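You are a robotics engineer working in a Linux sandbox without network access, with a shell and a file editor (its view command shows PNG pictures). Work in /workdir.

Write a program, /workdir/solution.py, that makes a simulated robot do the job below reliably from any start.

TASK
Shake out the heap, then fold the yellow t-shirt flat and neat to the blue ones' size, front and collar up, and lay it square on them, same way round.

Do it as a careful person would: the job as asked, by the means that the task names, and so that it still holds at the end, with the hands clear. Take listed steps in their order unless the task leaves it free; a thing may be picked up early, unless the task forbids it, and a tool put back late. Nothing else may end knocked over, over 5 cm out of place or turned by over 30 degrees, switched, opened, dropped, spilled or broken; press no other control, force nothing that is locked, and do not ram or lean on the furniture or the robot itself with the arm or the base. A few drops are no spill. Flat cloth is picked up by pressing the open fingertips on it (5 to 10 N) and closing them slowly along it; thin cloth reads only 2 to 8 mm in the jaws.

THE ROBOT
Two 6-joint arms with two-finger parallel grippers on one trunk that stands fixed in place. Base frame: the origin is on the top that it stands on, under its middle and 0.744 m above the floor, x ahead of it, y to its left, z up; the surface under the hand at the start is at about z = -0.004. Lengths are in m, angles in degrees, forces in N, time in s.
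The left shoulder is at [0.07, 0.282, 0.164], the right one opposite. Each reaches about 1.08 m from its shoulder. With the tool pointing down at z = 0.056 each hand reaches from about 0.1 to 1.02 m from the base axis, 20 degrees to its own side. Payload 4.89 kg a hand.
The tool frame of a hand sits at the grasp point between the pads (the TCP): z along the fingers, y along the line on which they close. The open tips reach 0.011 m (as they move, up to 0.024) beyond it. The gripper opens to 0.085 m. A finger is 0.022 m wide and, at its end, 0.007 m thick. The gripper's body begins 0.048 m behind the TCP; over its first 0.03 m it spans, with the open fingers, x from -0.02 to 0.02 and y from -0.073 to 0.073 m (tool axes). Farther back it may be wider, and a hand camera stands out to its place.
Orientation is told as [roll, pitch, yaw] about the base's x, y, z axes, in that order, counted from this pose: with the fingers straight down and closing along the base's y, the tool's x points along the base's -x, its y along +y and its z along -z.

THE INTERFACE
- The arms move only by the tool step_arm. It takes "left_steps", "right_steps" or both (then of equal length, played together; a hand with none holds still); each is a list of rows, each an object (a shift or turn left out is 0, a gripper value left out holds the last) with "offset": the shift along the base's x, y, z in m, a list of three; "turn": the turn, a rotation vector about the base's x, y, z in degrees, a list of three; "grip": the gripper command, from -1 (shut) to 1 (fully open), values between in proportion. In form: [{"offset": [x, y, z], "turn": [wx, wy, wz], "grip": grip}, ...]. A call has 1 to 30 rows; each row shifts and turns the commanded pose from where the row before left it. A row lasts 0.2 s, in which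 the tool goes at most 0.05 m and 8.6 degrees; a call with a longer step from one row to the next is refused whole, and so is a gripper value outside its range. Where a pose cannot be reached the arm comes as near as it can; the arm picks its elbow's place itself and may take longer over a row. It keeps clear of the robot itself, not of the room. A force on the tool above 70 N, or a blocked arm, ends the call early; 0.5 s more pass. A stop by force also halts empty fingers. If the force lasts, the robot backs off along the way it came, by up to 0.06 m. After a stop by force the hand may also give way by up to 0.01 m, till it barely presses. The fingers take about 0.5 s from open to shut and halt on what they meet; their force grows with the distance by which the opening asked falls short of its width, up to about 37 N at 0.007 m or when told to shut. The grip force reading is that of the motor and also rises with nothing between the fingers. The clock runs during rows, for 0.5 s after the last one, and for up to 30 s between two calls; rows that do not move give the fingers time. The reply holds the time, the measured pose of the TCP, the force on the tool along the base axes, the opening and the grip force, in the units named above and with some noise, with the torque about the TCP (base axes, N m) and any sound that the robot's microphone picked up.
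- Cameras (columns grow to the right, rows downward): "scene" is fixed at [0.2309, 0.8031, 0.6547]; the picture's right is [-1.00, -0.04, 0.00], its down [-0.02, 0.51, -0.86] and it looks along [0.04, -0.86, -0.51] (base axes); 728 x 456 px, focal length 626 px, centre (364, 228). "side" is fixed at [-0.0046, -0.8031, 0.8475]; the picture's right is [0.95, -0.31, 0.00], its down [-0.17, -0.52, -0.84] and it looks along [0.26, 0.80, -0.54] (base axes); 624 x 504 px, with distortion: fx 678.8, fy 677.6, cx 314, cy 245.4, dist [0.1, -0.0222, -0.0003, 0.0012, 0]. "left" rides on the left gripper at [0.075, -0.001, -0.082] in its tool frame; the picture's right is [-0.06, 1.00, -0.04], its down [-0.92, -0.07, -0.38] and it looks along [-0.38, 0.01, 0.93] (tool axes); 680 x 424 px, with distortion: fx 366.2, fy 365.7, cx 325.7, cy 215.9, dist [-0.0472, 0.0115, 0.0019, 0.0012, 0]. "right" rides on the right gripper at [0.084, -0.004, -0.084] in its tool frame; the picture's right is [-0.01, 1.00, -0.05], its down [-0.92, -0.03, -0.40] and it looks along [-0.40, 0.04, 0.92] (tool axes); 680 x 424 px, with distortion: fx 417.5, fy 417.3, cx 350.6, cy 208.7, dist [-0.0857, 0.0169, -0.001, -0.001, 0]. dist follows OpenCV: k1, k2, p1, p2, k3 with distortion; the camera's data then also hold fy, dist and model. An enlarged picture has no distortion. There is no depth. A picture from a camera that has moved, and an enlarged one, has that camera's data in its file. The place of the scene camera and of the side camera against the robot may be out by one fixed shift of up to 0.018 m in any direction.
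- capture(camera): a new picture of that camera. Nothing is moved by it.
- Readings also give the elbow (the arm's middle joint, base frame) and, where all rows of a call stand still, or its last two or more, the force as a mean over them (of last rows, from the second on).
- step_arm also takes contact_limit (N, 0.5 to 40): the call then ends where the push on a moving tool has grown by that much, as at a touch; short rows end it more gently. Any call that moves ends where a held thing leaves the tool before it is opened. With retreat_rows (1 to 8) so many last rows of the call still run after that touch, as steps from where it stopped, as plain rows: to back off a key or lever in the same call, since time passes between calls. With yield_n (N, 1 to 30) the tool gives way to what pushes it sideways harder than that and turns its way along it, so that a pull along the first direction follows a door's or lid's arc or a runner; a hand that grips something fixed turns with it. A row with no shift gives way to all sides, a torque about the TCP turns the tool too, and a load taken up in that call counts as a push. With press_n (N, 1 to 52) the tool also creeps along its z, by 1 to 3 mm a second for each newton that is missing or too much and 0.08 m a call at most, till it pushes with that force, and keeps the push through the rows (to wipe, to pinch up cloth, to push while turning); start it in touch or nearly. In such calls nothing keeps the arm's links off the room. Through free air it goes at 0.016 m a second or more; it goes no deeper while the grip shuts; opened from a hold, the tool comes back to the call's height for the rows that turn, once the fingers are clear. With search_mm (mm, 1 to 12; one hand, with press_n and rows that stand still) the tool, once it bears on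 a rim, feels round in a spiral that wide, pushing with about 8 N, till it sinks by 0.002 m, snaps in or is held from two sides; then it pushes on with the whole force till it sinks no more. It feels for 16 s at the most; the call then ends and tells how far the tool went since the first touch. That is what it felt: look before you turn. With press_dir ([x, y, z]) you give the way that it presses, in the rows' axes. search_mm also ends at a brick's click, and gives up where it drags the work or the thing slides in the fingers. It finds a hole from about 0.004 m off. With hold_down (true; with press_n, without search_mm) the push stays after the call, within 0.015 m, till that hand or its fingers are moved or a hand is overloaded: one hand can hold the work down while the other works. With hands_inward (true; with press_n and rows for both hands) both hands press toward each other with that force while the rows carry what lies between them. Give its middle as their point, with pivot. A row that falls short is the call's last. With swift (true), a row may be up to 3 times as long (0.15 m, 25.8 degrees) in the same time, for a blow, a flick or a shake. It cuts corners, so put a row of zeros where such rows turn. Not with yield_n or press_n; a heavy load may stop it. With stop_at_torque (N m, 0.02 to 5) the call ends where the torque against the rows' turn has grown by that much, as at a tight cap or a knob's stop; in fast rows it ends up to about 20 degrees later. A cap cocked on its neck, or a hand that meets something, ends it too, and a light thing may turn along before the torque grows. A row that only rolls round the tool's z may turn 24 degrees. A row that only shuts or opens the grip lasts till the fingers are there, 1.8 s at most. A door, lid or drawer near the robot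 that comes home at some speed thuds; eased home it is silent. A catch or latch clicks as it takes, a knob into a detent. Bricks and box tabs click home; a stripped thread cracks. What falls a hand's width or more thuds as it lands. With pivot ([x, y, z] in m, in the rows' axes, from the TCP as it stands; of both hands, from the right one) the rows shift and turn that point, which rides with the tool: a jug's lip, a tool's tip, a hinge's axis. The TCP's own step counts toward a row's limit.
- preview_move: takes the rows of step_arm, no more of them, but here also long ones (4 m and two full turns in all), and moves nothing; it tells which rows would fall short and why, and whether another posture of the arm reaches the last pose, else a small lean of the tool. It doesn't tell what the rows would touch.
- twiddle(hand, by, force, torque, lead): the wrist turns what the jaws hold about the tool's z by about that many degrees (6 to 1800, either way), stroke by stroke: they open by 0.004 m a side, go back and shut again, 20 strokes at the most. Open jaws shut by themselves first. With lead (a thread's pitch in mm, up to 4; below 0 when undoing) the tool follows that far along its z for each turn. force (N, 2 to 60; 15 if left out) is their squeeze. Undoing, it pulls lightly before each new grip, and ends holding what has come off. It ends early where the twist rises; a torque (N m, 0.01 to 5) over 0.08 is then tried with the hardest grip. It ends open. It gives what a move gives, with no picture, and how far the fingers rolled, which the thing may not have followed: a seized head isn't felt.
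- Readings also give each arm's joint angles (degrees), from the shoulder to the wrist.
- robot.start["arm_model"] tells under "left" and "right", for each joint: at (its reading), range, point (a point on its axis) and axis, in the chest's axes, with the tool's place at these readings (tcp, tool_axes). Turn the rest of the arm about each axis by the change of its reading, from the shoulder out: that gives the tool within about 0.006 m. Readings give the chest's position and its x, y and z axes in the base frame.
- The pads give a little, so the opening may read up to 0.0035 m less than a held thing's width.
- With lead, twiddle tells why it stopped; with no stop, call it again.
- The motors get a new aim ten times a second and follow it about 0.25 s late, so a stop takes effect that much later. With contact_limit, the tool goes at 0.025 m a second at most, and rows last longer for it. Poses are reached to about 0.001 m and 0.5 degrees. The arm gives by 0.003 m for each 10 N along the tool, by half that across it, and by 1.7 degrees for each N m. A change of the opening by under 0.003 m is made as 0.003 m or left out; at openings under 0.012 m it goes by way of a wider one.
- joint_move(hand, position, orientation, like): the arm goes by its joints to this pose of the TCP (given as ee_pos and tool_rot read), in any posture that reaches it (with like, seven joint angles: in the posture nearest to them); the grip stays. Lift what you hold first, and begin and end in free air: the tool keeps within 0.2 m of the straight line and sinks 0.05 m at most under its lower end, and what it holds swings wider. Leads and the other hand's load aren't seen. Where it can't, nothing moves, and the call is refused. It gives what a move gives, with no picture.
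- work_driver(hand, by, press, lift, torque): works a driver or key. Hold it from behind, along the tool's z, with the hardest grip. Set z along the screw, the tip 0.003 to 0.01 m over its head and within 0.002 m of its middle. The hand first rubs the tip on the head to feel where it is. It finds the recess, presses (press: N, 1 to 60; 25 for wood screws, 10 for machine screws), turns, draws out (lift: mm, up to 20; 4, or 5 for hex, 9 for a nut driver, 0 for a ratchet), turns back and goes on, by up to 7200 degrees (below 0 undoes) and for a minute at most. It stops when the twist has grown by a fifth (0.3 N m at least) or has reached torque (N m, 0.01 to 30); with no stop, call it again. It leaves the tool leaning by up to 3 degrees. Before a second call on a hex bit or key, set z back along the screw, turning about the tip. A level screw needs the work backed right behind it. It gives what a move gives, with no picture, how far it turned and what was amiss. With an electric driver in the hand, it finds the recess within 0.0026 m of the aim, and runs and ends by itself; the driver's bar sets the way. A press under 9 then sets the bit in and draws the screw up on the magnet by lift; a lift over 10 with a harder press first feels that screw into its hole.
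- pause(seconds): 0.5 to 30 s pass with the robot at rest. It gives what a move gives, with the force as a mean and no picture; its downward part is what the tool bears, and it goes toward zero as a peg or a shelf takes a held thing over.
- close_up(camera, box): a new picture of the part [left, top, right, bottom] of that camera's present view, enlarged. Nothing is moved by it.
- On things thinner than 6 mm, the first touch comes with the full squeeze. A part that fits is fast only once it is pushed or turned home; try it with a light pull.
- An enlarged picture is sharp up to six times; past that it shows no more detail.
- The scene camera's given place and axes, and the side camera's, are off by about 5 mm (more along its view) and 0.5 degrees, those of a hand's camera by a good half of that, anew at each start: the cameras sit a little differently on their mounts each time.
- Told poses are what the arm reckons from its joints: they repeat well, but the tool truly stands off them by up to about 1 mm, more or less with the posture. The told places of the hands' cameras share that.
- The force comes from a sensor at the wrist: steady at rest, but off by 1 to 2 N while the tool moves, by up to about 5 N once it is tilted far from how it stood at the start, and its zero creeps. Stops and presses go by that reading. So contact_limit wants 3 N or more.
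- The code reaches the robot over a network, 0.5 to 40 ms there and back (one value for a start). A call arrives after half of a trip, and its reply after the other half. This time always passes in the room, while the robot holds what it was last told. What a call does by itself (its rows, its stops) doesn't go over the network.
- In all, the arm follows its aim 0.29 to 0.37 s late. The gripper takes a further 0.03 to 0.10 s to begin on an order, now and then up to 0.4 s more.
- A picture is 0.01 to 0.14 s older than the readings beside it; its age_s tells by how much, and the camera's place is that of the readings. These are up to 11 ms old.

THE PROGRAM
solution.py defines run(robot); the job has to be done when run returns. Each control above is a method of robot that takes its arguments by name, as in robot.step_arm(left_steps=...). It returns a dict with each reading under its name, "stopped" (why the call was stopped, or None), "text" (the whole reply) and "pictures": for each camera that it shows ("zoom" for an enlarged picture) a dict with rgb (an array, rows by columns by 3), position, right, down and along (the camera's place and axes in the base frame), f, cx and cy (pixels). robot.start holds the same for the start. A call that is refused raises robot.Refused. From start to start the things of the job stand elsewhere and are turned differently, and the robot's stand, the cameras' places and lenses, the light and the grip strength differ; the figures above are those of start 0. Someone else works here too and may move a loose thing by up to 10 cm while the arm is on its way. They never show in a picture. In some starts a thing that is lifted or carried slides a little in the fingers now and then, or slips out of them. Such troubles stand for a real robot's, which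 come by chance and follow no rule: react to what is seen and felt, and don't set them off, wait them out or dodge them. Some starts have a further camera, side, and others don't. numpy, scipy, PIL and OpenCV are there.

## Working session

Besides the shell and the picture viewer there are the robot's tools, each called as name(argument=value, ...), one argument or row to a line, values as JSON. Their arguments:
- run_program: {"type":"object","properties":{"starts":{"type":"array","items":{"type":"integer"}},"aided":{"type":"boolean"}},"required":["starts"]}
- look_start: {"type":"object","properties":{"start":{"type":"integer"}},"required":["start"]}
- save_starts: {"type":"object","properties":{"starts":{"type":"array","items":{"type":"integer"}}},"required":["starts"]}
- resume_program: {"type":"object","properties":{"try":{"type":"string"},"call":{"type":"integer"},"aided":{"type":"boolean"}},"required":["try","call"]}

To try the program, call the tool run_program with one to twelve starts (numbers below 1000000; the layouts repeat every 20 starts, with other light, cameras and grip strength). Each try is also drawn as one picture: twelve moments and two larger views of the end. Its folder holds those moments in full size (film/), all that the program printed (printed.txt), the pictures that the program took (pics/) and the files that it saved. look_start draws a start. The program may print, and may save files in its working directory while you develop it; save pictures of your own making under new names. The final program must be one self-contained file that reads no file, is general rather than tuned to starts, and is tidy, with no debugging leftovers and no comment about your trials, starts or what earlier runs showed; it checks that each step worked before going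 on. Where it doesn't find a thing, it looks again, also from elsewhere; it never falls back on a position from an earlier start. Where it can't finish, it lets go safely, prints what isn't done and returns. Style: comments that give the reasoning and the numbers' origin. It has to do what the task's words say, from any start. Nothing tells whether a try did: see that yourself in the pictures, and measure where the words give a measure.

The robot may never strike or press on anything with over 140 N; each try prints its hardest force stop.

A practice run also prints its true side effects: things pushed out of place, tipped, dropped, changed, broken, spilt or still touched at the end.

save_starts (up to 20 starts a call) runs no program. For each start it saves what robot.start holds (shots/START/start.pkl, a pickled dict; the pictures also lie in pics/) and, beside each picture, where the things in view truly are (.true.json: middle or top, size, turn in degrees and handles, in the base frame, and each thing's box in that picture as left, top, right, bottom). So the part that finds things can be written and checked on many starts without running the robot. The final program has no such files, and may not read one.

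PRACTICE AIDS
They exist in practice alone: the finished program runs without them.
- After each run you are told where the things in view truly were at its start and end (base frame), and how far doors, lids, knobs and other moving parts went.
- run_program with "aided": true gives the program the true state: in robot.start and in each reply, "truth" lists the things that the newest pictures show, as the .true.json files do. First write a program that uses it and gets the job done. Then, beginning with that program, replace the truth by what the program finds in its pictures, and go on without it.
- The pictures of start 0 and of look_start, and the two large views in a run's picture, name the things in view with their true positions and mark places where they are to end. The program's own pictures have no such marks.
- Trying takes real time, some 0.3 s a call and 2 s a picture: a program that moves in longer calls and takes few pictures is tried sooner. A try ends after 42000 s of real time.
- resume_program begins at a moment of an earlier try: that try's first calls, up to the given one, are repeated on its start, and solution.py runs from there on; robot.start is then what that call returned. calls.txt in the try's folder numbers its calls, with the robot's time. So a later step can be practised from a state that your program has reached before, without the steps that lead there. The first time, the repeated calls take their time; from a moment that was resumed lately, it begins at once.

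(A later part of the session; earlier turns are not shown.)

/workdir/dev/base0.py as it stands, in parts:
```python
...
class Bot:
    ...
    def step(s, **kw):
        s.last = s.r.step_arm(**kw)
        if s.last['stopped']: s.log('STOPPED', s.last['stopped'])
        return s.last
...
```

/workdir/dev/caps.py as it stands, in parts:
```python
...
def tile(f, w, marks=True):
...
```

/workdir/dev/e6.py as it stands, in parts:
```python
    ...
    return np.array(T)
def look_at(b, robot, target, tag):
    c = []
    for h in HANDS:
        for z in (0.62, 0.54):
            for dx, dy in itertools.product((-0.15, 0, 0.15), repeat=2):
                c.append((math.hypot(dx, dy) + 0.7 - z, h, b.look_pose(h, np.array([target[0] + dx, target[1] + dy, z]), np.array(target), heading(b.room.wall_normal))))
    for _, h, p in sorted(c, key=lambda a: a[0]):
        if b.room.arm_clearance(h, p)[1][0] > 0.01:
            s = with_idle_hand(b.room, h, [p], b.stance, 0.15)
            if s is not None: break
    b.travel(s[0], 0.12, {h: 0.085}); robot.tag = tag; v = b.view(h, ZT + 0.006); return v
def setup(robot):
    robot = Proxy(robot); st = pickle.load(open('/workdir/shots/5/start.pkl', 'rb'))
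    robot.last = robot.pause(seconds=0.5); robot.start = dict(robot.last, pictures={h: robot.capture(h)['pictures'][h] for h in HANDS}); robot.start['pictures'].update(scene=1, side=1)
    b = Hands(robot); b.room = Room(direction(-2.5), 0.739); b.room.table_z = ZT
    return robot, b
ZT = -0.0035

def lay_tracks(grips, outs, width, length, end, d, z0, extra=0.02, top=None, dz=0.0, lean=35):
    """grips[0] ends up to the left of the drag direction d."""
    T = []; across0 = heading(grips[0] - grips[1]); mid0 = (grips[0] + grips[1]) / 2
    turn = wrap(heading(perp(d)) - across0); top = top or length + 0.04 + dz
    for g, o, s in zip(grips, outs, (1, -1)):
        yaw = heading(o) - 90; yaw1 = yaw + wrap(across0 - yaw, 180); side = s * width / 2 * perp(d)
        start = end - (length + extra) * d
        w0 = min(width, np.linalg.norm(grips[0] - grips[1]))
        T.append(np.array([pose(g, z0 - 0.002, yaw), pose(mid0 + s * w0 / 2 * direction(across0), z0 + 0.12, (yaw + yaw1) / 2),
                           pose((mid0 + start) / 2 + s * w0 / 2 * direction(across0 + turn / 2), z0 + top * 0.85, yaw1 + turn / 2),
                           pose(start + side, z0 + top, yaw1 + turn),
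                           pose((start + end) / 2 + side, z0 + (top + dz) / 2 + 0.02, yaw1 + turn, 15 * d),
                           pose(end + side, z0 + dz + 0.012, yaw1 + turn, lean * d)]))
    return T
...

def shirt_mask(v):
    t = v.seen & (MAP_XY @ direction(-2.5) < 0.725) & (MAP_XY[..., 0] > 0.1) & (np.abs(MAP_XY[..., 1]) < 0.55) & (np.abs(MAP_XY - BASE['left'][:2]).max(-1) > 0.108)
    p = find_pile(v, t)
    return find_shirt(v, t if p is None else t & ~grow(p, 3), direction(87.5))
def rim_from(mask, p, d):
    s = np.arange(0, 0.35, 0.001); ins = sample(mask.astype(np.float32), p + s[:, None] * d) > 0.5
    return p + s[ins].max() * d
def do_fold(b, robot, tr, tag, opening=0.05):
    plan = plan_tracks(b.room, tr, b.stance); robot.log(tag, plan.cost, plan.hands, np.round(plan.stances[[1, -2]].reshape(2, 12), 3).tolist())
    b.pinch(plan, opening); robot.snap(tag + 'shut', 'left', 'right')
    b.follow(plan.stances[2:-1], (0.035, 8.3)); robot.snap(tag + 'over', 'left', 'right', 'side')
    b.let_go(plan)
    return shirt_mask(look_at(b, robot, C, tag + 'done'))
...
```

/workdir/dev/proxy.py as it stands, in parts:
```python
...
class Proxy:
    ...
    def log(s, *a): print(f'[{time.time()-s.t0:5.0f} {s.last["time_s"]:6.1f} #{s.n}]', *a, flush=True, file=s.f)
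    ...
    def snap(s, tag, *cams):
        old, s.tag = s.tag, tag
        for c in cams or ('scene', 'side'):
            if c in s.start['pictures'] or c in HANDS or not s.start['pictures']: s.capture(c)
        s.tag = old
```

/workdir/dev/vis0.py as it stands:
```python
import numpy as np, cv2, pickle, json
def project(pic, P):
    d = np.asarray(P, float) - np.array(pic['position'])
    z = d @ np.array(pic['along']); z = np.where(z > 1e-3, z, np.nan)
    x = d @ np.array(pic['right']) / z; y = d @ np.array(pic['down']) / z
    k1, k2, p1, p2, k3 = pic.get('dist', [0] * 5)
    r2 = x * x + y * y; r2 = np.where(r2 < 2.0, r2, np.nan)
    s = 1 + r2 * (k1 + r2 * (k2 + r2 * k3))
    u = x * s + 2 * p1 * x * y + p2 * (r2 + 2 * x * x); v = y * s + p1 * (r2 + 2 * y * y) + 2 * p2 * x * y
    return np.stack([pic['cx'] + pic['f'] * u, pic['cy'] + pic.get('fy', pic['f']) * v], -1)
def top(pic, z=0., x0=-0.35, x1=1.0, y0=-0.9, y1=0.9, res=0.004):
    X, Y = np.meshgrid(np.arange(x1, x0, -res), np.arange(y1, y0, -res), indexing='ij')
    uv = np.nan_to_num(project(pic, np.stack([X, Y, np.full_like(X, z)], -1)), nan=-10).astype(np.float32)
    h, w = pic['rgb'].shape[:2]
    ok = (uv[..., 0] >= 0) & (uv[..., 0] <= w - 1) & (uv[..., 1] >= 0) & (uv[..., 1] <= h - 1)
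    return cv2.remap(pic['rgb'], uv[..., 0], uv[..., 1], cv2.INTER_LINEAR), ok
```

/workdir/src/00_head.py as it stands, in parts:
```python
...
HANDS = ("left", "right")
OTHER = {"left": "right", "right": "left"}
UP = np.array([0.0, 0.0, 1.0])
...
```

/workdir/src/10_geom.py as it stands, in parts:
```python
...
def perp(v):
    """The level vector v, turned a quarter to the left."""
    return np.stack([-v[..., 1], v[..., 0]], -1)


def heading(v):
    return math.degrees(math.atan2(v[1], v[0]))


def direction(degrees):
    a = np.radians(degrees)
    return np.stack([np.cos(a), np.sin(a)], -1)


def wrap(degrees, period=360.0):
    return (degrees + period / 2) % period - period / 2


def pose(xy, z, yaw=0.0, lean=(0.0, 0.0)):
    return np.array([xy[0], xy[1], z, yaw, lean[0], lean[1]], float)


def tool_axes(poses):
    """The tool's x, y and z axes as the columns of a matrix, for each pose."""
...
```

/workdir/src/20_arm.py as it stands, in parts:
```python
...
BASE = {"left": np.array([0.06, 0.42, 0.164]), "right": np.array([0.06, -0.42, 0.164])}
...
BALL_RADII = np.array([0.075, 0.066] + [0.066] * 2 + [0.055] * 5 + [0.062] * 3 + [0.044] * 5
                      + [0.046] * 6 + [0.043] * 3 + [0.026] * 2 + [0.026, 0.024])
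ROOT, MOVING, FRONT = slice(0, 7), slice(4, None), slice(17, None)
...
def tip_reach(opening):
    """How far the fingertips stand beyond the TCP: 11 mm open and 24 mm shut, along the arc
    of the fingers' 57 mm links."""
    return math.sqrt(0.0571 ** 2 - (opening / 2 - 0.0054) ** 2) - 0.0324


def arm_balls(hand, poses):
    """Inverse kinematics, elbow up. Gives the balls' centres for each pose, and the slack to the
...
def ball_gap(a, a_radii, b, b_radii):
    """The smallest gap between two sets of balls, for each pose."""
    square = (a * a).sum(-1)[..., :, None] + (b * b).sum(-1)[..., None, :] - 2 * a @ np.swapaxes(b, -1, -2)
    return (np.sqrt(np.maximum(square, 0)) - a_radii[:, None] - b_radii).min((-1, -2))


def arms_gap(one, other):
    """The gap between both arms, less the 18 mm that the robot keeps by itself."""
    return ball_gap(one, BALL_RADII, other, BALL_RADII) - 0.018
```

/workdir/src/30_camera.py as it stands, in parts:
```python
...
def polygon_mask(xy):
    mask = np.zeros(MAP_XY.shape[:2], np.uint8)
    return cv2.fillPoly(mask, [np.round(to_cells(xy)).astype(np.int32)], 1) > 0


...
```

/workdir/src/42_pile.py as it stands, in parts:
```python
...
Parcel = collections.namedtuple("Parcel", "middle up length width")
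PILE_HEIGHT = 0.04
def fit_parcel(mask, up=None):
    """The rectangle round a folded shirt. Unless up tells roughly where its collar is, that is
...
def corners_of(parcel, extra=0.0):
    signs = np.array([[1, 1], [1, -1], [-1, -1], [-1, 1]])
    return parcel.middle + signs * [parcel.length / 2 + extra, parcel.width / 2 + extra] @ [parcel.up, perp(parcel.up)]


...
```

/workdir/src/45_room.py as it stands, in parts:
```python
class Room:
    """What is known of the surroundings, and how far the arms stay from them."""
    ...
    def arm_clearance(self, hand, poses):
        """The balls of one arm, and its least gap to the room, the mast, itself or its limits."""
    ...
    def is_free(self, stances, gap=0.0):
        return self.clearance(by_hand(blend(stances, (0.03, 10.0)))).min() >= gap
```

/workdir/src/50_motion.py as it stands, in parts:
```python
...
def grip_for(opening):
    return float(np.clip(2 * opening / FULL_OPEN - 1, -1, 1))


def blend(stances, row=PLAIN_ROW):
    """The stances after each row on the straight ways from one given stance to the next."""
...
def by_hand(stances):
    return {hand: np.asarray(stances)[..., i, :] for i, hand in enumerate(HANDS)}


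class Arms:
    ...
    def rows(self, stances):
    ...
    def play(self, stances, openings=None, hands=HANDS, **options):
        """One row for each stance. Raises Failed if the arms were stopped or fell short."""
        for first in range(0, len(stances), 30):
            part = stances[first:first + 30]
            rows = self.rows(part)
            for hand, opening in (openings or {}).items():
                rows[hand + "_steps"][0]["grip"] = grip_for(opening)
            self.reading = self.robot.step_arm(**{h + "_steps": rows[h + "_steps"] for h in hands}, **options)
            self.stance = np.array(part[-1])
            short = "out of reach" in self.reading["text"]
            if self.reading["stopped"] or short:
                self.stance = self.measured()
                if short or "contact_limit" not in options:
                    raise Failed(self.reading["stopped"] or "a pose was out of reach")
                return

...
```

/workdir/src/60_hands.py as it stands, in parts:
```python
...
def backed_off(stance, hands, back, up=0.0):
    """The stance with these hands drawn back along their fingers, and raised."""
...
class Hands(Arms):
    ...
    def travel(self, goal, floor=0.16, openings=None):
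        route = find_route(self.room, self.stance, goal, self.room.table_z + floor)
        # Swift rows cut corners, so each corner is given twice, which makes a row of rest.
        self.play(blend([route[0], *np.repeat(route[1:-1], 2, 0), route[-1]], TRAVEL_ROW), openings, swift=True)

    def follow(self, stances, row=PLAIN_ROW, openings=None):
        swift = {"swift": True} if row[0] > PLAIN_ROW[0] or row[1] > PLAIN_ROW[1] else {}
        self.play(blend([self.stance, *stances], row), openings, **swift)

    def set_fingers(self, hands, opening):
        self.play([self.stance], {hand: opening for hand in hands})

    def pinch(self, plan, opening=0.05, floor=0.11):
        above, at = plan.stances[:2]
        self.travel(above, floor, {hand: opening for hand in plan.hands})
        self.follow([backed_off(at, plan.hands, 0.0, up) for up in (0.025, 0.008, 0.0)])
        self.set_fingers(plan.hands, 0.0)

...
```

View /workdir/my/m2.png

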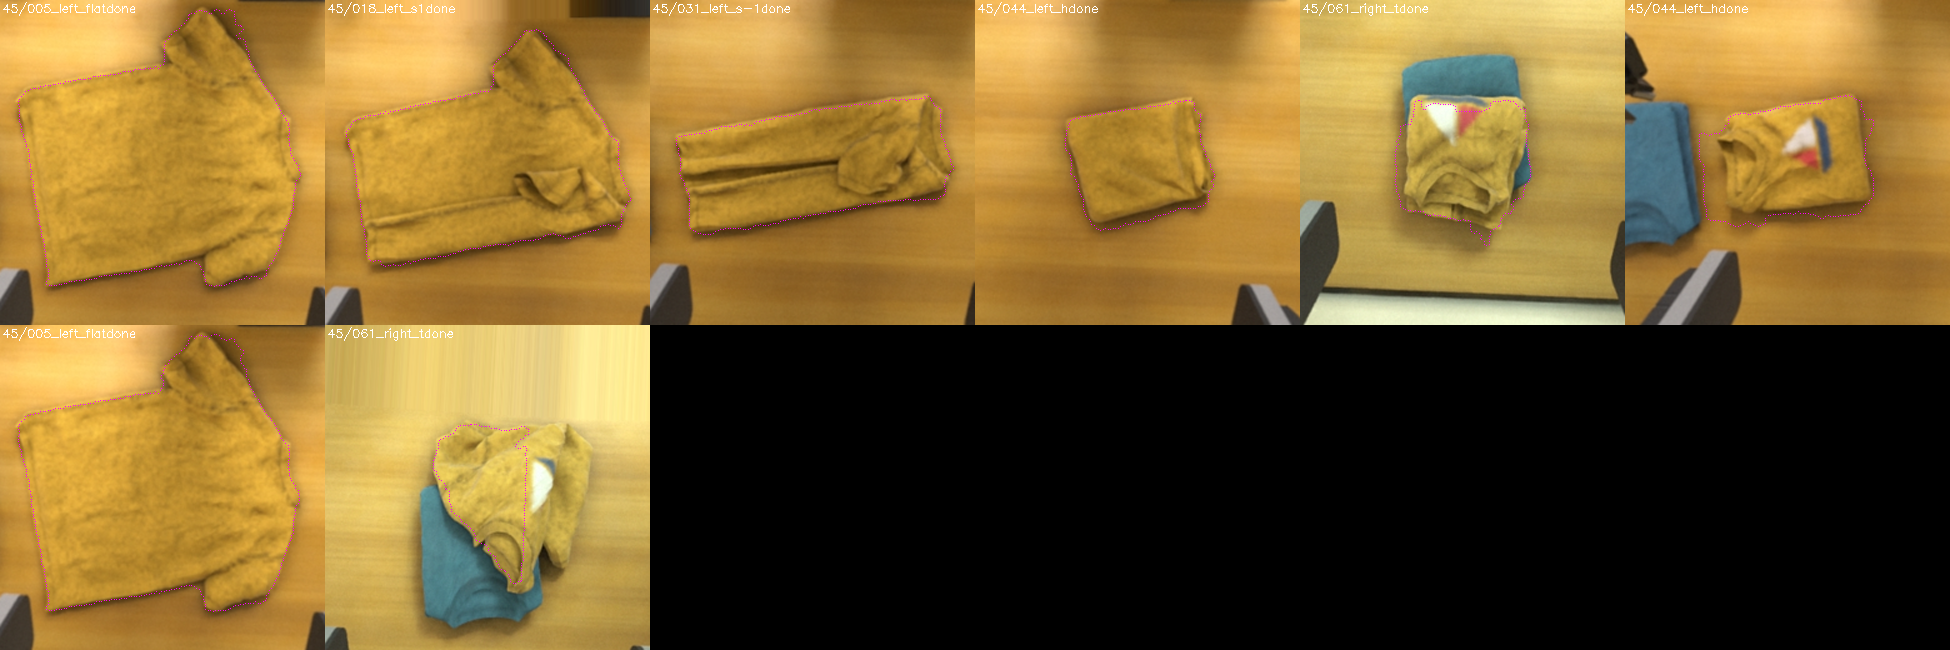

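View /workdir/my/m.png

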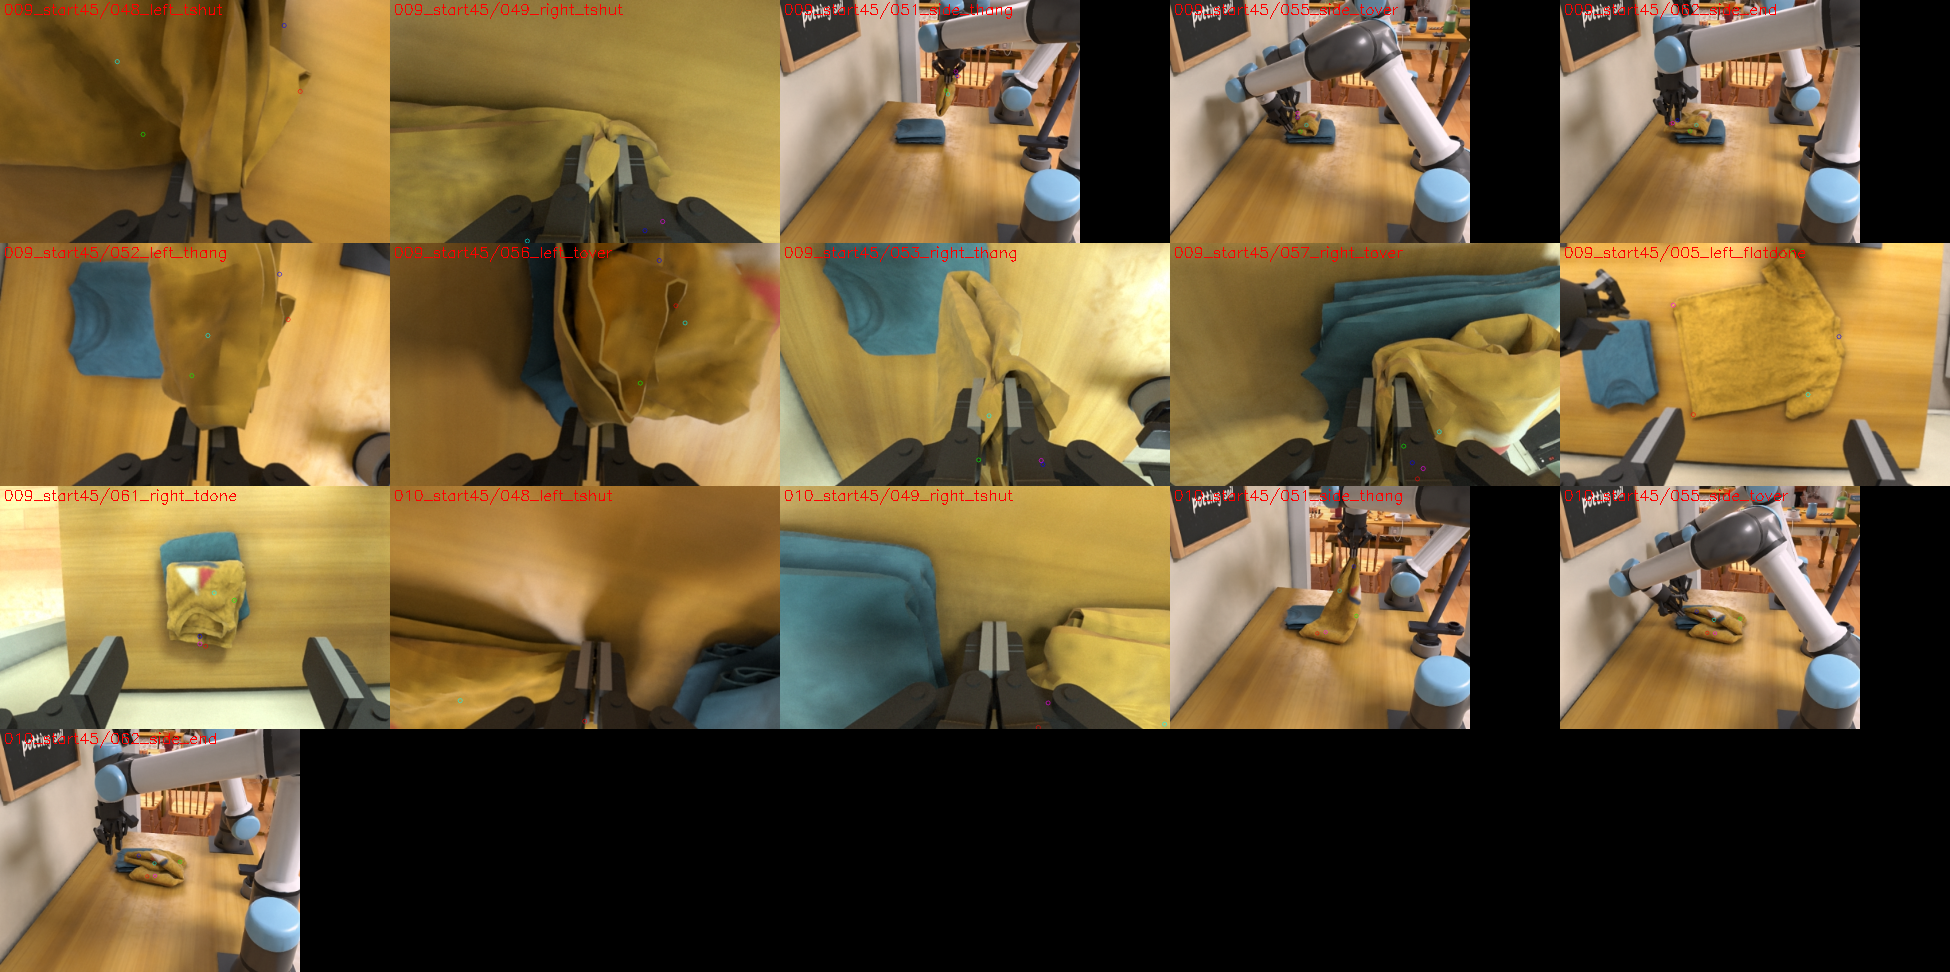

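```bash
cd /workdir && grep "cap left\|cap side\|[0-9]r " runs/009_start45/log.txt | sed -n '/#31/,$p' | grep -v "cap side" | sed 's/the right forearm.*//; s/hardest press.*//' | cut -c1-200
```

```text
[  180  122.0 #31]   cap left s-1done [[0.484, -0.011, 0.01], [0.449, -0.019, 0.01], [0.473, 0.317, 0.018], [0.441, 0.303, 0.013]] [0.394, 0.393, -0.002] 0.46 0.033
[  183  126.8 #32]   19r swift=True l:[0.39,-0.0274,0.0799] F[0.0,-0.5,0.3] o50.3 r:[0.5442,-0.0002,0.0806] F[0.6,0.6,-0.3] o49.9 
[  191  128.0 #33]   3r l:[0.3971,-0.0266,0.022] F[-0.4,0.0,5.2] o50.7 r:[0.5376,-0.0015,0.0219] F[0.4,0.2,1.1] o49.9 
[  208  129.3 #34]   1r l:[0.3977,-0.0264,0.0249] F[-0.7,2.3,13.5] o3.5 r:[0.5378,-0.0011,0.0238] F[0.2,2.2,6.4] o2.7 
[  209  129.3 #35]   cap left hshut [[0.498, -0.027, 0.019], [0.451, -0.034, 0.014], [0.478, 0.296, 0.018], [0.445, 0.282, 0.013]] [0.4, 0.376, -0.002] 0.45 0.034
[  262  133.8 #37]   18r l:[0.3406,0.3608,0.0421] F[-1.2,-1.9,-0.3] o3.1 r:[0.4711,0.3656,0.043] F[0.8,0.0,0.2] o2.3 
[  263  133.8 #38]   cap left hover [[0.424, 0.363, 0.039], [0.381, 0.357, 0.036], [0.479, 0.315, 0.006], [0.445, 0.293, 0.012]] [0.396, 0.381, -0.002] 0.23 0.04
[  278  135.0 #41]   1r l:[0.3399,0.3608,0.0422] F[-1.0,-0.9,-0.4] o25.4 r:[0.4713,0.3655,0.0432] F[0.9,0.4,0.2] o24.6 
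[  291  136.1 #42]   2r l:[0.3417,0.3888,0.09] F[-1.2,-1.1,-1.3] o25.4 r:[0.4723,0.365,0.1036] F[1.0,0.8,-0.3] o24.6 
[  295  139.4 #43]   12r swift=True l:[0.4658,0.2001,0.5114] F[-1.1,0.2,-1.6] o85.0 r:[0.3804,-0.0379,0.2504] F[0.7,0.0,-0.1] o24.6 
[  296  139.4 #44]   cap left hdone [[0.418, 0.385, 0.007], [0.383, 0.376, 0.013], [0.479, 0.314, 0.009], [0.444, 0.292, 0.012]] [0.396, 0.381, -0.002] 0.23 0.04
[  298  141.7 #45]   7r swift=True l:[0.501,0.3724,0.0777] F[-0.9,-0.1,-0.9] o65.1 r:[0.3344,0.347,0.0801] F[1.0,0.0,-0.6] o64.4 
[  309  143.0 #46]   3r l:[0.4872,0.3705,0.0207] F[-0.9,-0.4,0.0] o65.5 r:[0.3414,0.3484,0.0227] F[-0.7,0.2,4.2] o65.1 
[  395  148.7 #47]   1r l:[0.4876,0.37,0.0236] F[-0.9,-0.2,7.2] o6.2 r:[0.3422,0.3494,0.0277] F[-0.8,-2.9,12.7] o8.2 
[  396  148.7 #48]   cap left tshut [[0.428, 0.401, 0.017], [0.368, 0.385, 0.024], [0.47, 0.33, 0.005], [0.436, 0.31, 0.011]] [0.399, 0.386, 0.013] 0.21 0.05
[  452  153.0 #50]   18r swift=True l:[0.3464,-0.1096,0.292] F[-0.2,-0.3,-0.7] o3.9 r:[0.3601,-0.2514,0.2919] F[0.4,0.9,-0.4] o6.6 
[  454  153.0 #52]   cap left thang [[0.316, -0.174, 0.279], [0.331, -0.22, 0.284], [0.361, -0.131, 0.234], [0.355, -0.161, 0.206]] [0.323, -0.197, 0.273] 0.1 0.309
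[  496  155.7 #54]   9r l:[0.5509,-0.0902,0.08] F[-1.2,-0.6,-1.2] o3.9 r:[0.5635,-0.2336,0.0822] F[-0.9,1.6,0.6] o6.6 
[  498  155.7 #56]   cap left tover [[0.527, -0.156, 0.09], [0.537, -0.195, 0.093], [0.507, -0.108, 0.05], [0.489, -0.149, 0.06]] [0.533, -0.174, 0.082] 0.16 0.104
[  516  156.9 #58]   1r l:[0.5507,-0.0903,0.0802] F[-1.0,-0.5,-1.4] o34.7 r:[0.5635,-0.2336,0.0822] F[-0.4,1.5,0.7] o34.7 
[  529  157.9 #59]   2r l:[0.5542,-0.0805,0.1381] F[-0.5,-0.4,-1.3] o34.7 r:[0.5712,-0.2373,0.1398] F[0.5,1.2,0.2] o34.7 
[  543  160.5 #60]   8r swift=True l:[0.4948,0.1685,0.2492] F[-0.5,-0.3,-0.4] o34.7 r:[0.509,-0.1662,0.5111] F[-0.1,0.8,0.3] o85.0 
```

```bash
cd /workdir && cat > src/55_plan.py <<'EOF'

# ---------------------------------------------------------------------------- planning a move with cloth
# A "track" lists the poses of one pair of fingertips during a move: open on the cloth, shut,
# along the way, and where they let go. The planner picks the hand for each track, which way
# round it grips, and how much more it has to lean at each step to stay clear. It adds a pose
# drawn back from the cloth at both ends.
EXTRA_LEANS = np.vstack([size * direction(np.arange(count) * 360 / count)
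                         for size, count in ((0, 1), (10, 8), (21, 12), (33, 16), (46, 16))])
LEAN_COSTS = (EXTRA_LEANS ** 2).sum(1) / 26 ** 2
LEAN_CHANGES = ((EXTRA_LEANS[:, None] - EXTRA_LEANS) ** 2).sum(-1) / 40 ** 2
MARGIN = 0.006  # kept at a track's poses, so that the ways between them are clear too
SHUT_REACH = tip_reach(0.0)
Plan = collections.namedtuple("Plan", "cost hands stances")
Step = collections.namedtuple("Step", "costs poses balls")  # each by extra lean


def from_tips(tips):
    """TCP poses that bring the shut fingertips, with their lowest corner, to these poses."""
    poses = np.array(tips, float).reshape(-1, 6)
    axes = tool_axes(poses)
    poses[:, :3] -= SHUT_REACH * axes[..., 2]
    poses[:, 2] += 0.011 * np.abs(axes[:, 2, 0]) + 0.008 * np.abs(axes[:, 2, 1])
    return poses.reshape(np.shape(tips))


def steps_of(room, hand, track, turn, pinches):
    """The Steps of a track with the grip turned so far, or None if one of them can't be taken."""
    track = np.vstack([track[:1 if pinches else 0], track, track[-1:]])
    tips = np.tile(track, (len(EXTRA_LEANS), 1, 1))
    tips[..., 3] += turn
    ahead = direction(tips[..., 3])
    tips[..., 4:] += EXTRA_LEANS[:, None, :1] * ahead + EXTRA_LEANS[:, None, 1:] * perp(ahead)
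    poses = from_tips(tips)
    for end in (0, -1) if pinches else (-1,):
        poses[:, end, :3] += 0.02 * UP - 0.04 * tool_axes(poses[:, end])[..., 2]
    steps = []
    # The lean stays the same from coming down to shutting, and from letting go to drawing back.
    for part in np.split(poses, range(3 if pinches else 1, len(track) - 1), axis=1):
        balls, gaps = room.arm_clearance(hand, part.reshape(-1, 6))
        usable = (gaps.reshape(part.shape[:2]) >= MARGIN) & (np.linalg.norm(part[..., 4:], axis=-1) < 66)
        costs = np.where(usable.all(1), LEAN_COSTS * part.shape[1], np.inf)
        if pinches and not steps:  # both fingers have to meet the table, so it may only lean sideways
            costs[np.abs(EXTRA_LEANS[:, 1]) > 1] = np.inf
        if np.isinf(costs.min()):
            return None
        steps.append(Step(costs, part, balls.reshape(*part.shape[:2], -1, 3)))
    return steps


def pair_up(room, left_steps, right_steps, limit):
    """Cheap leans that keep the arms apart, found step by step: (cost, stances), or None."""
    total, stances, before = 0.0, [], None
    for left, right in zip(left_steps, right_steps):
        costs = left.costs[:, None] + right.costs
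        changes = LEAN_CHANGES[before[0]][:, None] + LEAN_CHANGES[before[1]] if before else 0.0
        order = np.argsort(np.where(total + costs < limit, costs + changes, np.inf), axis=None)
        order = order[:(total + costs < limit).sum()]

        def apart():
            for batch in np.split(order, [1, 40, 250, 800]):
                i, j = np.unravel_index(batch, costs.shape)
                clear = arms_gap(left.balls[i], right.balls[j]).min(1) >= MARGIN
                yield from list(zip(i[clear], j[clear]))[:16:2]

        for before in apart():
            part = np.stack([left.poses[before[0]], right.poses[before[1]]], 1)
            if not stances or room.is_free([stances[-1], part[0]]):
                break
        else:
            return None
        total += costs[before]
        stances += list(part)
    return total, np.array(stances)


def resting_poses(room, hand, now):
    """Where an idle hand may wait, the nearest first."""
    poses = np.array([pose(BASE[hand][:2] + radius * direction(a), z, a) for radius in (0.3, 0.4, 0.5)
                      for a in range(-90, 91, 20) for z in (0.25, 0.4, 0.55)])
    poses = np.vstack([poses, now]) if now[2] > 0.15 else poses
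    poses = poses[room.arm_clearance(hand, poses)[1] >= MARGIN]
    return poses[np.argsort(np.linalg.norm(poses[:, :3] - now[:3], axis=1))]


def with_idle_hand(room, hand, poses, stance, gap=0.08):
    """Stances for one hand's poses, with the other hand waiting well out of the way; or None."""
    idle = OTHER[hand]
    way = blend([poses[0], *poses], (0.05, 15.0))
    balls = arm_balls(hand, way)[0]
    for rest in resting_poses(room, idle, by_hand(stance)[idle]):
        rest_balls = arm_balls(idle, rest)[0]
        over_cloth = np.linalg.norm(rest_balls[0, FRONT, None, :2] - way[:, :2], axis=-1).min() < 0.2
        if not over_cloth and arms_gap(balls, rest_balls).min() >= MARGIN and \
                ball_gap(balls, BALL_RADII, rest_balls[:, FRONT], BALL_RADII[FRONT]).min() >= gap:
            return np.array([[p if h == hand else rest for h in HANDS] for p in poses])
    return None


def plan_tracks(room, tracks, stance, holders=None, limit=np.inf):
    """The cheapest Plan under the limit, or None. With holders, these hands grip the cloth already."""
    best = None
    for hands in [holders] if holders else itertools.permutations(HANDS, len(tracks)):
        ways = {}
        for hand, track in zip(hands, np.array(tracks)):
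            if holders:
                turns = [180.0 * round((by_hand(stance)[hand][3] - track[0, 3]) / 180)]
            else:
                middle = 180.0 * math.floor((heading(track[0, :2] - BASE[hand][:2]) - track[:, 3].mean()) / 180)
                turns = [middle, middle + 180] if all(ways.values()) else []
            ways[hand] = list(filter(None, (steps_of(room, hand, track, turn, not holders) for turn in turns)))
        for chosen in itertools.product(*(ways[hand] for hand in HANDS if hand in ways)):
            cost = sum(step.costs.min() for steps in chosen for step in steps)
            if cost >= limit:
                continue
            if len(chosen) == 2:
                cost, stances = pair_up(room, *chosen, limit) or (np.inf, None)
            else:
                poses = np.vstack([step.poses[step.costs.argmin()] for step in chosen[0]])
                stances = with_idle_hand(room, hands[0], poses, stance)
            if stances is not None and (len(chosen) == 2 or room.is_free(stances)):
                best, limit = Plan(cost, tuple(hands), stances), cost
    return best

EOF
python3 - <<'EOF'
p='/workdir/src/60_hands.py'; s=open(p).read()
i=s.index("    def pinch")
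s=s[:i]+'''    def pinch(self, plan, floor=0.11):
        """The inner finger holds the cloth still while the outer one sweeps its rim up. For that
        the hand moves inward by half of what the fingers close."""
        above, at, shut = plan.stances[:3]
        wide = {hand: 2 * np.linalg.norm(by_hand(shut - at)[hand][:2]) + 0.004 for hand in plan.hands}
        self.travel(above, floor, wide)
        self.follow([backed_off(at, plan.hands, 0.0, up) for up in (0.025, 0.008, 0.0)])
        shares = np.array([0.3, 0.6, 1.0, 1.0])
        self.play([at + (shut - at) * share for share in shares], {h: wide[h] * (1 - shares) for h in plan.hands})

    def let_go(self, plan, opening=0.025):
        self.set_fingers(plan.hands, opening)
        self.follow(plan.stances[-1:])

'''
open(p,'w').write(s)
p='/workdir/src/50_motion.py'; s=open(p).read()
s=s.replace("""                rows[hand + "_steps"][0]["grip"] = grip_for(opening)""","""                for row, width in zip(rows[hand + "_steps"], np.atleast_1d(opening)):
                    row["grip"] = grip_for(width)""")
open(p,'w').write(s)
EOF
cat > src/65_tracks.py <<'EOF'

# ---------------------------------------------------------------------------- the fingertips' tracks
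# A Hold is a place on the cloth's rim, the direction out of the cloth there, and how much cloth
# goes into the jaws.
Hold = collections.namedtuple("Hold", "rim out bite")


def held_point(hold):
    return hold.rim - (hold.bite - 0.002) * hold.out


def pinch_poses(hold, table_z):
    """Open with the outer finger 2 cm off the cloth, then shut. 2 mm under the top make 5 to 10 N."""
    yaw, opening = heading(hold.out) - 90, hold.bite + 0.02
    return [pose(held_point(hold) + (opening / 2 - 0.002) * hold.out, table_z - 0.002, yaw),
            pose(held_point(hold), table_z - 0.001, yaw)]


def fold_track(hold, point, inward, table_z, thickness):
    """Carries the rim in a low arc over a fold that is to run through point, and leans the
    fingers over so that the cloth in them falls the right way."""
    radius = (point - held_point(hold)) @ inward
    foot = held_point(hold) + radius * inward
    track = pinch_poses(hold, table_z)
    landing = 1 - 0.6 * thickness / radius  # the round of the fold takes up some cloth
    for ahead, up, lean in ((-0.6, 0.55, 0), (0.1, 0.75, 15), (0.7 * landing, 0.4, 35), (landing, 0, 45)):
        track.append(pose(foot + ahead * radius * inward, table_z + thickness + up * radius, track[0][3], lean * inward))
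    return np.array(track)


def stacking_tracks(holds, hanging, edge, up, table_z):
    """Lifts the folded shirt by its collar end and lays it down over the pile's edge. The first
    hold ends on the left of up. The fold hangs a little down the pile's side and is drawn up
    over it as the hands swing forward, which keeps the shirt taut."""
    points = np.array([held_point(hold) for hold in holds])
    across, start = (points[0] - points[1]) / 2, points.mean(0)
    turn = wrap(heading(perp(up)) - heading(across))
    top = table_z + PILE_HEIGHT
    tracks = []
    for hold, side in zip(holds, (1, -1)):
        track = pinch_poses(hold, table_z)

        def add(middle, z, share=1.0, lean=0.0):
            offset = side * np.linalg.norm(across) * direction(heading(across) + share * turn)
            track.append(pose(middle + offset, z, track[0][3] + share * turn, lean * up))

        add(start - 0.3 * hanging * hold.out, table_z + hanging, 0.0)
        add(0.6 * start + 0.4 * edge, top + hanging + 0.04, 0.5)
        add(edge - 0.02 * up, top + hanging + 0.03)
        for angle, short, lean in ((2, 0.02, 5), (35, 0.018, 25), (62, 0.01, 40), (85, 0.0, 50)):
            add(edge + (hanging - short) * direction(angle)[1] * up, top + (hanging - short) * direction(angle)[0], lean=lean)
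        tracks.append(track)
    return np.array(tracks)

EOF
python3 - <<'EOF'
s=open('/workdir/dev/e6.py').read()
a=s[s.index("def look_at"):s.index("def lay_tracks")]
b=s[s.index("def shirt_mask"):s.index("def do_fold")]
open('/workdir/dev/r45.py','w').write(a+b+'''
def do_fold(b, robot, tr, tag):
    plan = plan_tracks(b.room, tr, b.stance); robot.log(tag, plan.cost, plan.hands, np.round(plan.stances[[1, -2]].reshape(2, 12), 3).tolist())
    b.pinch(plan); robot.snap(tag + 'shut', 'left', 'right')
    b.follow(plan.stances[3:-1], (0.04, 12)); robot.snap(tag + 'over', 'left', 'right', 'side')
    b.let_go(plan)
    return shirt_mask(look_at(b, robot, C, tag + 'done'))
PILE = Parcel(np.array([0.468, -0.169]), direction(6.5), 0.214, 0.18)
def do_transfer(b, robot, tr):
    plan = plan_tracks(b.room, tr, b.stance); robot.log('t', plan.cost, plan.hands, np.round(plan.stances[[1, -2]].reshape(2, 12), 3).tolist())
    b.pinch(plan); robot.snap('tshut', 'left', 'right')
    b.follow([*plan.stances[3:6], plan.stances[5]], (0.048, 12)); robot.snap('thang', 'side', 'left', 'right')
    b.follow(plan.stances[6:8], (0.03, 8.3)); robot.snap('tmid', 'side', 'left', 'right')
    b.follow(plan.stances[8:-1], (0.03, 8.3)); robot.snap('tover', 'side', 'left', 'right'); b.let_go(plan, 0.03)
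    look_at(b, robot, PILE.middle, 'tdone'); robot.snap('end', 'side', 'scene')
C = (0.42, 0.2)
VAR = int(os.getcwd().split('/')[-1][:3]) % 2 if 'runs' in os.getcwd() else 0
''')
EOF
cat > dev/e7.py <<'EOF'
def half_tracks(m, S):
    u = -S.up
    return [fold_track(Hold(rim_from(m, S.middle + s * 0.066 * perp(u), u), u, 0.028), S.middle + 0.008 * u, -u, ZT, 0.022) for s in (1, -1)]
def tr_tracks(m, P):
    H = []
    for s in (-1, 1):
        rim = rim_from(m, P.middle + s * 0.066 * perp(P.up), P.up)
        H.append(Hold(rim, P.up, (rim - P.middle) @ P.up - (P.length / 2 - 0.055)))
    return stacking_tracks(H, P.length - 0.055, PILE.middle - P.length / 2 * PILE.up, PILE.up, ZT)
def run(robot):
    robot, b = setup(robot)
    m = shirt_mask(look_at(b, robot, C, 'sdone'))
    S = fit_parcel(m, direction(100)); robot.log(S)
    m = do_fold(b, robot, half_tracks(m, S), 'h')
    P = fit_parcel(m, S.up); robot.log(P)
    do_transfer(b, robot, tr_tracks(m, P))
EOF
cat > dev/t5.py <<'EOF'
exec(open('/workdir/dev/lib.py').read()); exec(open('dev/r45.py').read()); exec(open('dev/e7.py').read())
room=Room(direction(-2.5),0.739); room.table_z=ZT
st=np.array([[0.46,0.3,0.46,0,0,0],[0.46,-0.1,0.46,0,0,0]])
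u=direction(279); c=np.array([0.434,0.186])
S=Parcel(c,-u,0.425,0.18); P=Parcel(c-0.105*u,-u,0.215,0.18)
for t in (half_tracks(polygon_mask(corners_of(S)),S),tr_tracks(polygon_mask(corners_of(P)),P)):
    t0=time.time(); p=plan_tracks(room,t,st); print(p and (p.cost,p.hands),time.time()-t0)
    if p: print(p.stances.reshape(-1,12))
EOF
python3 dev/t5.py; grep -A1 "#30\]" runs/009_start45/log.txt | cut -c1-200; python3 -c "
import pickle; d=pickle.load(open('/workdir/runs/009_start45/cap_031_left_s-1done.pkl','rb'))['last']; print(d['right_tool_rot'],d['right_joint angles'])"
```

```text
(np.float64(9.794378698224854), ('right', 'left')) 0.07784008979797363
[[  0.39   -0.033   0.08    9.     -9.877  -1.564   0.543  -0.008   0.08  189.      9.877   1.564]
 [  0.397  -0.031   0.02    9.     -9.877  -1.564   0.536  -0.009   0.02  189.      9.877   1.564]
 [  0.394  -0.01    0.021   9.     -9.877  -1.564   0.533   0.012   0.021 189.      9.877   1.564]
 [  0.383   0.061   0.143   9.     -9.877  -1.564   0.521   0.083   0.143 189.      9.877   1.564]
 [  0.362   0.191   0.18    9.    -12.223  13.251   0.501   0.213   0.18  189.      7.53   16.38 ]
 [  0.352   0.299   0.115   9.      0.403  42.659   0.482   0.304   0.115 189.     -0.313   1.975]
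 [  0.344   0.351   0.041   9.     -1.162  52.536   0.475   0.352   0.043 189.      0.156  -0.988]
 [  0.343   0.383   0.085   9.     -1.162  52.536   0.475   0.351   0.103 189.      0.156  -0.988]]
(np.float64(17.59171597633136), ('left', 'right')) 0.04759502410888672
[[  0.503   0.395   0.075   9.     32.594   5.162   0.338   0.369   0.079   9.      0.      0.   ]
 [  0.482   0.391   0.021   9.     32.594   5.162   0.338   0.369   0.019   9.      0.      0.   ]
 [  0.487   0.356   0.022   9.     32.594   5.162   0.344   0.333   0.02    9.      0.      0.   ]
 [  0.49    0.308   0.183   9.     20.741   3.285   0.347   0.285   0.182   9.     -9.877  -1.564]
 [  0.435   0.193   0.263  52.75   12.711  16.716   0.345   0.074   0.263  52.75  -12.711 -16.716]
 [  0.333  -0.109   0.253  96.5    -2.377  20.865   0.349  -0.253   0.252  96.5     1.132  -9.936]
 [  0.36   -0.106   0.204  96.5     2.591  21.431   0.376  -0.25    0.203  96.5     6.1    -9.37 ]
 [  0.444  -0.097   0.181  96.5    22.462  23.695   0.461  -0.245   0.181  96.5    27.217 -18.035]
 [  0.5    -0.091   0.133  96.5    37.366  25.393   0.513  -0.238   0.134  96.5    31.369 -14.73 ]
 [  0.525  -0.085   0.077  96.5    33.68   34.523   0.536  -0.233   0.078  96.5    20.816 -10.339]
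 [  0.546  -0.063   0.123  96.5    33.68   34.523   0.55   -0.24    0.135  96.5    20.816 -10.339]]
[  179  122.0 #30]   12r swift=True l:[0.465,0.2017,0.5122] F[-1.2,-0.1,-1.5] o85.0 r:[0.381,-0.0366,0.2501] F[0.0,0.0,-0.2] o25.0 hardest press of base, trunk or arm so far: 405 N stops so far: 4, th
[  180  122.0 #31]   cap left s-1done [[0.484, -0.011, 0.01], [0.449, -0.019, 0.01], [0.473, 0.317, 0.018], [0.441, 0.303, 0.013]] [0.394, 0.393, -0.002] 0.46 0.033
[0.2, 0.3, 50.0] [34.5, 0.4, 0.0, 103.8, 103.9, 89.9, -15.5]
```

```bash
cd /workdir && cat src/*.py dev/proxy.py dev/r45.py dev/e7.py > solution.py && python3 -c "import solution" && sed -n 102,104p runs/009_start45/calls.txt; ls runs | tail -3
```

```text
102 122.0 s step_arm
103 122.0 s capture
104 126.8 s step_arm
008_start45
009_start45
010_start45
```

resume_program(
  try="009_start45",
  call=103,
  aided=true,
)

```text
start 45: the program ran to its end; ended at 161 s after 41 calls; force stops 0; side effects: pressed on wall utility with the arm or base; picture: runs/011_start45/film.png
truly, at the start (base frame, m): yellow t-shirt middle [0.276, 0.149, 0.027], its own corners (two of the hem, then the upper outer ends) [[0.243, 0.142, 0.005], [0.267, 0.132, -0.002], [0.322, 0.056, -0.002], [0.262, 0.252, -0.002]], the middle of its top edge [0.321, 0.161, -0.002], 22% lying open; folded blue t-shirt middle [0.476, -0.171, 0.027]; folded blue t-shirt middle [0.469, -0.167, 0.007]
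truly, at the end (base frame, m): yellow t-shirt middle [0.436, -0.138, 0.043], its own corners (two of the hem, then the upper outer ends) [[0.369, 0.015, 0.008], [0.417, -0.003, 0.01], [0.519, -0.2, 0.037], [0.456, -0.132, 0.038]], the middle of its top edge [0.572, -0.17, 0.06], 34% lying open; folded blue t-shirt middle [0.476, -0.172, 0.026]; folded blue t-shirt middle [0.469, -0.167, 0.006]
```

```bash
cd /workdir; cat > dev/lg.sh <<'EOF'
grep "cap left\|cap right tdone\|[0-9]r \|Parcel" $1/log.txt | sed 's/the right forearm.*//; s/hardest press.*//; s/np.float64//g' | cut -c1-${2:-200}
EOF
sh dev/lg.sh runs/011_start45 | tail -n +4; R=runs/011_start45; python3 dev/caps.py 4 490 $R/cap*{left,right}_hshut.pkl $R/cap*left_hover.pkl $R/cap*hdone.pkl $R/cap*{tshut,side_thang,side_end}.pkl $R/cap*{left,right}_thang.pkl $R/cap*_tdone.pkl
```

```text
[    3  124.0 #5] Parcel(middle=array([0.43509876, 0.17409236]), up=array([-0.17364818,  0.98480775]), length=(0.4457597268806237), width=(0.1667186861803936))
[    6  128.8 #6]   19r swift=True l:[0.3935,-0.0344,0.0811] F[-0.2,-0.3,0.7] o48.4 r:[0.5448,-0.006,0.0806] F[0.1,0.5,0.9] o48.0 
[   12  130.1 #7]   3r l:[0.4011,-0.0334,0.0225] F[-0.5,0.3,5.3] o48.8 r:[0.5388,-0.0069,0.0215] F[0.3,0.4,2.2] o48.0 
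[   32  131.5 #8]   4r l:[0.3968,-0.0132,0.0254] F[0.6,-3.3,10.0] o3.1 r:[0.535,0.0143,0.024] F[1.7,-1.3,5.5] o2.3 
[   32  131.5 #9]   cap left hshut [[0.49, -0.007, 0.012], [0.448, -0.019, 0.01], [0.474, 0.307, 0.018], [0.442, 0.294, 0.013]] [0.396, 0.387, -0.002] 0.45 0.034
[   77  135.2 #11]   15r swift=True l:[0.3457,0.3242,0.044] F[-1.0,-1.5,-0.1] o2.7 r:[0.4753,0.3274,0.0442] F[0.7,0.6,0.4] o2.3 
[   78  135.2 #12]   cap left hover [[0.425, 0.326, 0.033], [0.394, 0.321, 0.031], [0.474, 0.319, 0.005], [0.44, 0.299, 0.01]] [0.395, 0.389, -0.002] 0.26 0.043
[   92  136.4 #15]   1r l:[0.3457,0.3242,0.0438] F[-0.9,-1.3,0.0] o25.0 r:[0.4753,0.3274,0.0443] F[0.7,1.0,0.2] o25.4 
[  101  137.5 #16]   2r l:[0.3463,0.3529,0.0911] F[-0.6,-1.1,-0.7] o25.0 r:[0.475,0.3263,0.1038] F[0.4,0.2,0.0] o25.7 
[  104  140.7 #17]   12r swift=True l:[0.4657,0.2007,0.512] F[-0.8,-0.2,-1.2] o85.0 r:[0.3816,-0.0378,0.2509] F[0.3,0.6,-0.9] o25.7 
[  104  140.7 #18]   cap left hdone [[0.422, 0.33, 0.03], [0.39, 0.321, 0.031], [0.475, 0.318, 0.009], [0.44, 0.299, 0.011]] [0.395, 0.389, -0.002] 0.26 0.043
[  105  140.7 #18] Parcel(middle=array([0.4227146 , 0.27186663]), up=array([-0.14780941,  0.98901586]), length=(0.24401974332404108), width=(0.17835187324857404))
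[  106  143.0 #19]   7r swift=True l:[0.4963,0.3822,0.0788] F[-1.1,-0.2,-1.0] o63.2 r:[0.3316,0.3591,0.0807] F[0.7,0.5,-0.4] o67.1 
[  112  144.3 #20]   3r l:[0.4823,0.3801,0.0221] F[-0.9,-0.2,-0.8] o63.2 r:[0.3384,0.3606,0.0216] F[0.8,0.6,-0.5] o67.1 
[  136  145.7 #21]   4r l:[0.4867,0.3502,0.0235] F[-1.1,1.8,2.5] o3.5 r:[0.344,0.3299,0.026] F[0.4,1.3,4.0] o6.2 
[  137  145.7 #22]   cap left tshut [[0.423, 0.326, 0.03], [0.39, 0.318, 0.03], [0.475, 0.312, 0.013], [0.439, 0.293, 0.012]] [0.4, 0.354, 0.013] 0.22 0.041
[  209  150.1 #24]   18r swift=True l:[0.3193,-0.1161,0.2828] F[0.1,-0.5,-0.3] o3.5 r:[0.3352,-0.2596,0.2834] F[-0.2,1.3,-0.9] o4.3 
[  211  150.1 #26]   cap left thang [[0.37, 0.013, 0.007], [0.419, -0.005, 0.006], [0.396, -0.245, 0.171], [0.364, -0.13, 0.169]] [0.316, -0.201, 0.271] 0.23 0.285
[  261  152.9 #28]   6r l:[0.4461,-0.0971,0.2052] F[-1.3,-1.0,-1.4] o3.5 r:[0.4632,-0.2447,0.205] F[-0.4,1.2,0.2] o4.3 
[  263  152.9 #30]   cap left tmid [[0.369, 0.016, 0.007], [0.419, -0.004, 0.007], [0.503, -0.235, 0.082], [0.451, -0.132, 0.067]] [0.44, -0.187, 0.2] 0.25 0.206
[  300  155.2 #32]   7r l:[0.5357,-0.0799,0.0791] F[-1.5,-1.7,-1.3] o3.5 r:[0.5487,-0.2263,0.0806] F[-0.2,1.2,0.3] o4.3 
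[  302  155.2 #34]   cap left tover [[0.369, 0.014, 0.008], [0.418, -0.003, 0.012], [0.521, -0.199, 0.034], [0.458, -0.133, 0.037]] [0.529, -0.172, 0.074] 0.31 0.09
[  323  157.3 #36]   1r l:[0.5369,-0.08,0.0789] F[-1.8,-0.7,-1.4] o30.4 r:[0.5486,-0.2264,0.0806] F[0.2,0.3,-0.2] o30.4 
[  335  158.3 #37]   2r l:[0.5531,-0.0517,0.1231] F[-1.8,-1.1,-2.2] o30.4 r:[0.5603,-0.2248,0.1382] F[-0.2,0.4,0.1] o30.4 
[  343  160.9 #38]   8r swift=True l:[0.4931,0.1699,0.2512] F[0.0,-0.6,-0.3] o30.4 r:[0.5096,-0.1667,0.5119] F[-0.1,0.3,0.0] o85.0 
[  344  160.9 #39]   cap right tdone [[0.369, 0.015, 0.008], [0.417, -0.003, 0.01], [0.519, -0.2, 0.037], [0.456, -0.132, 0.038]] [0.572, -0.17, 0.06] 0.34 0.09
```

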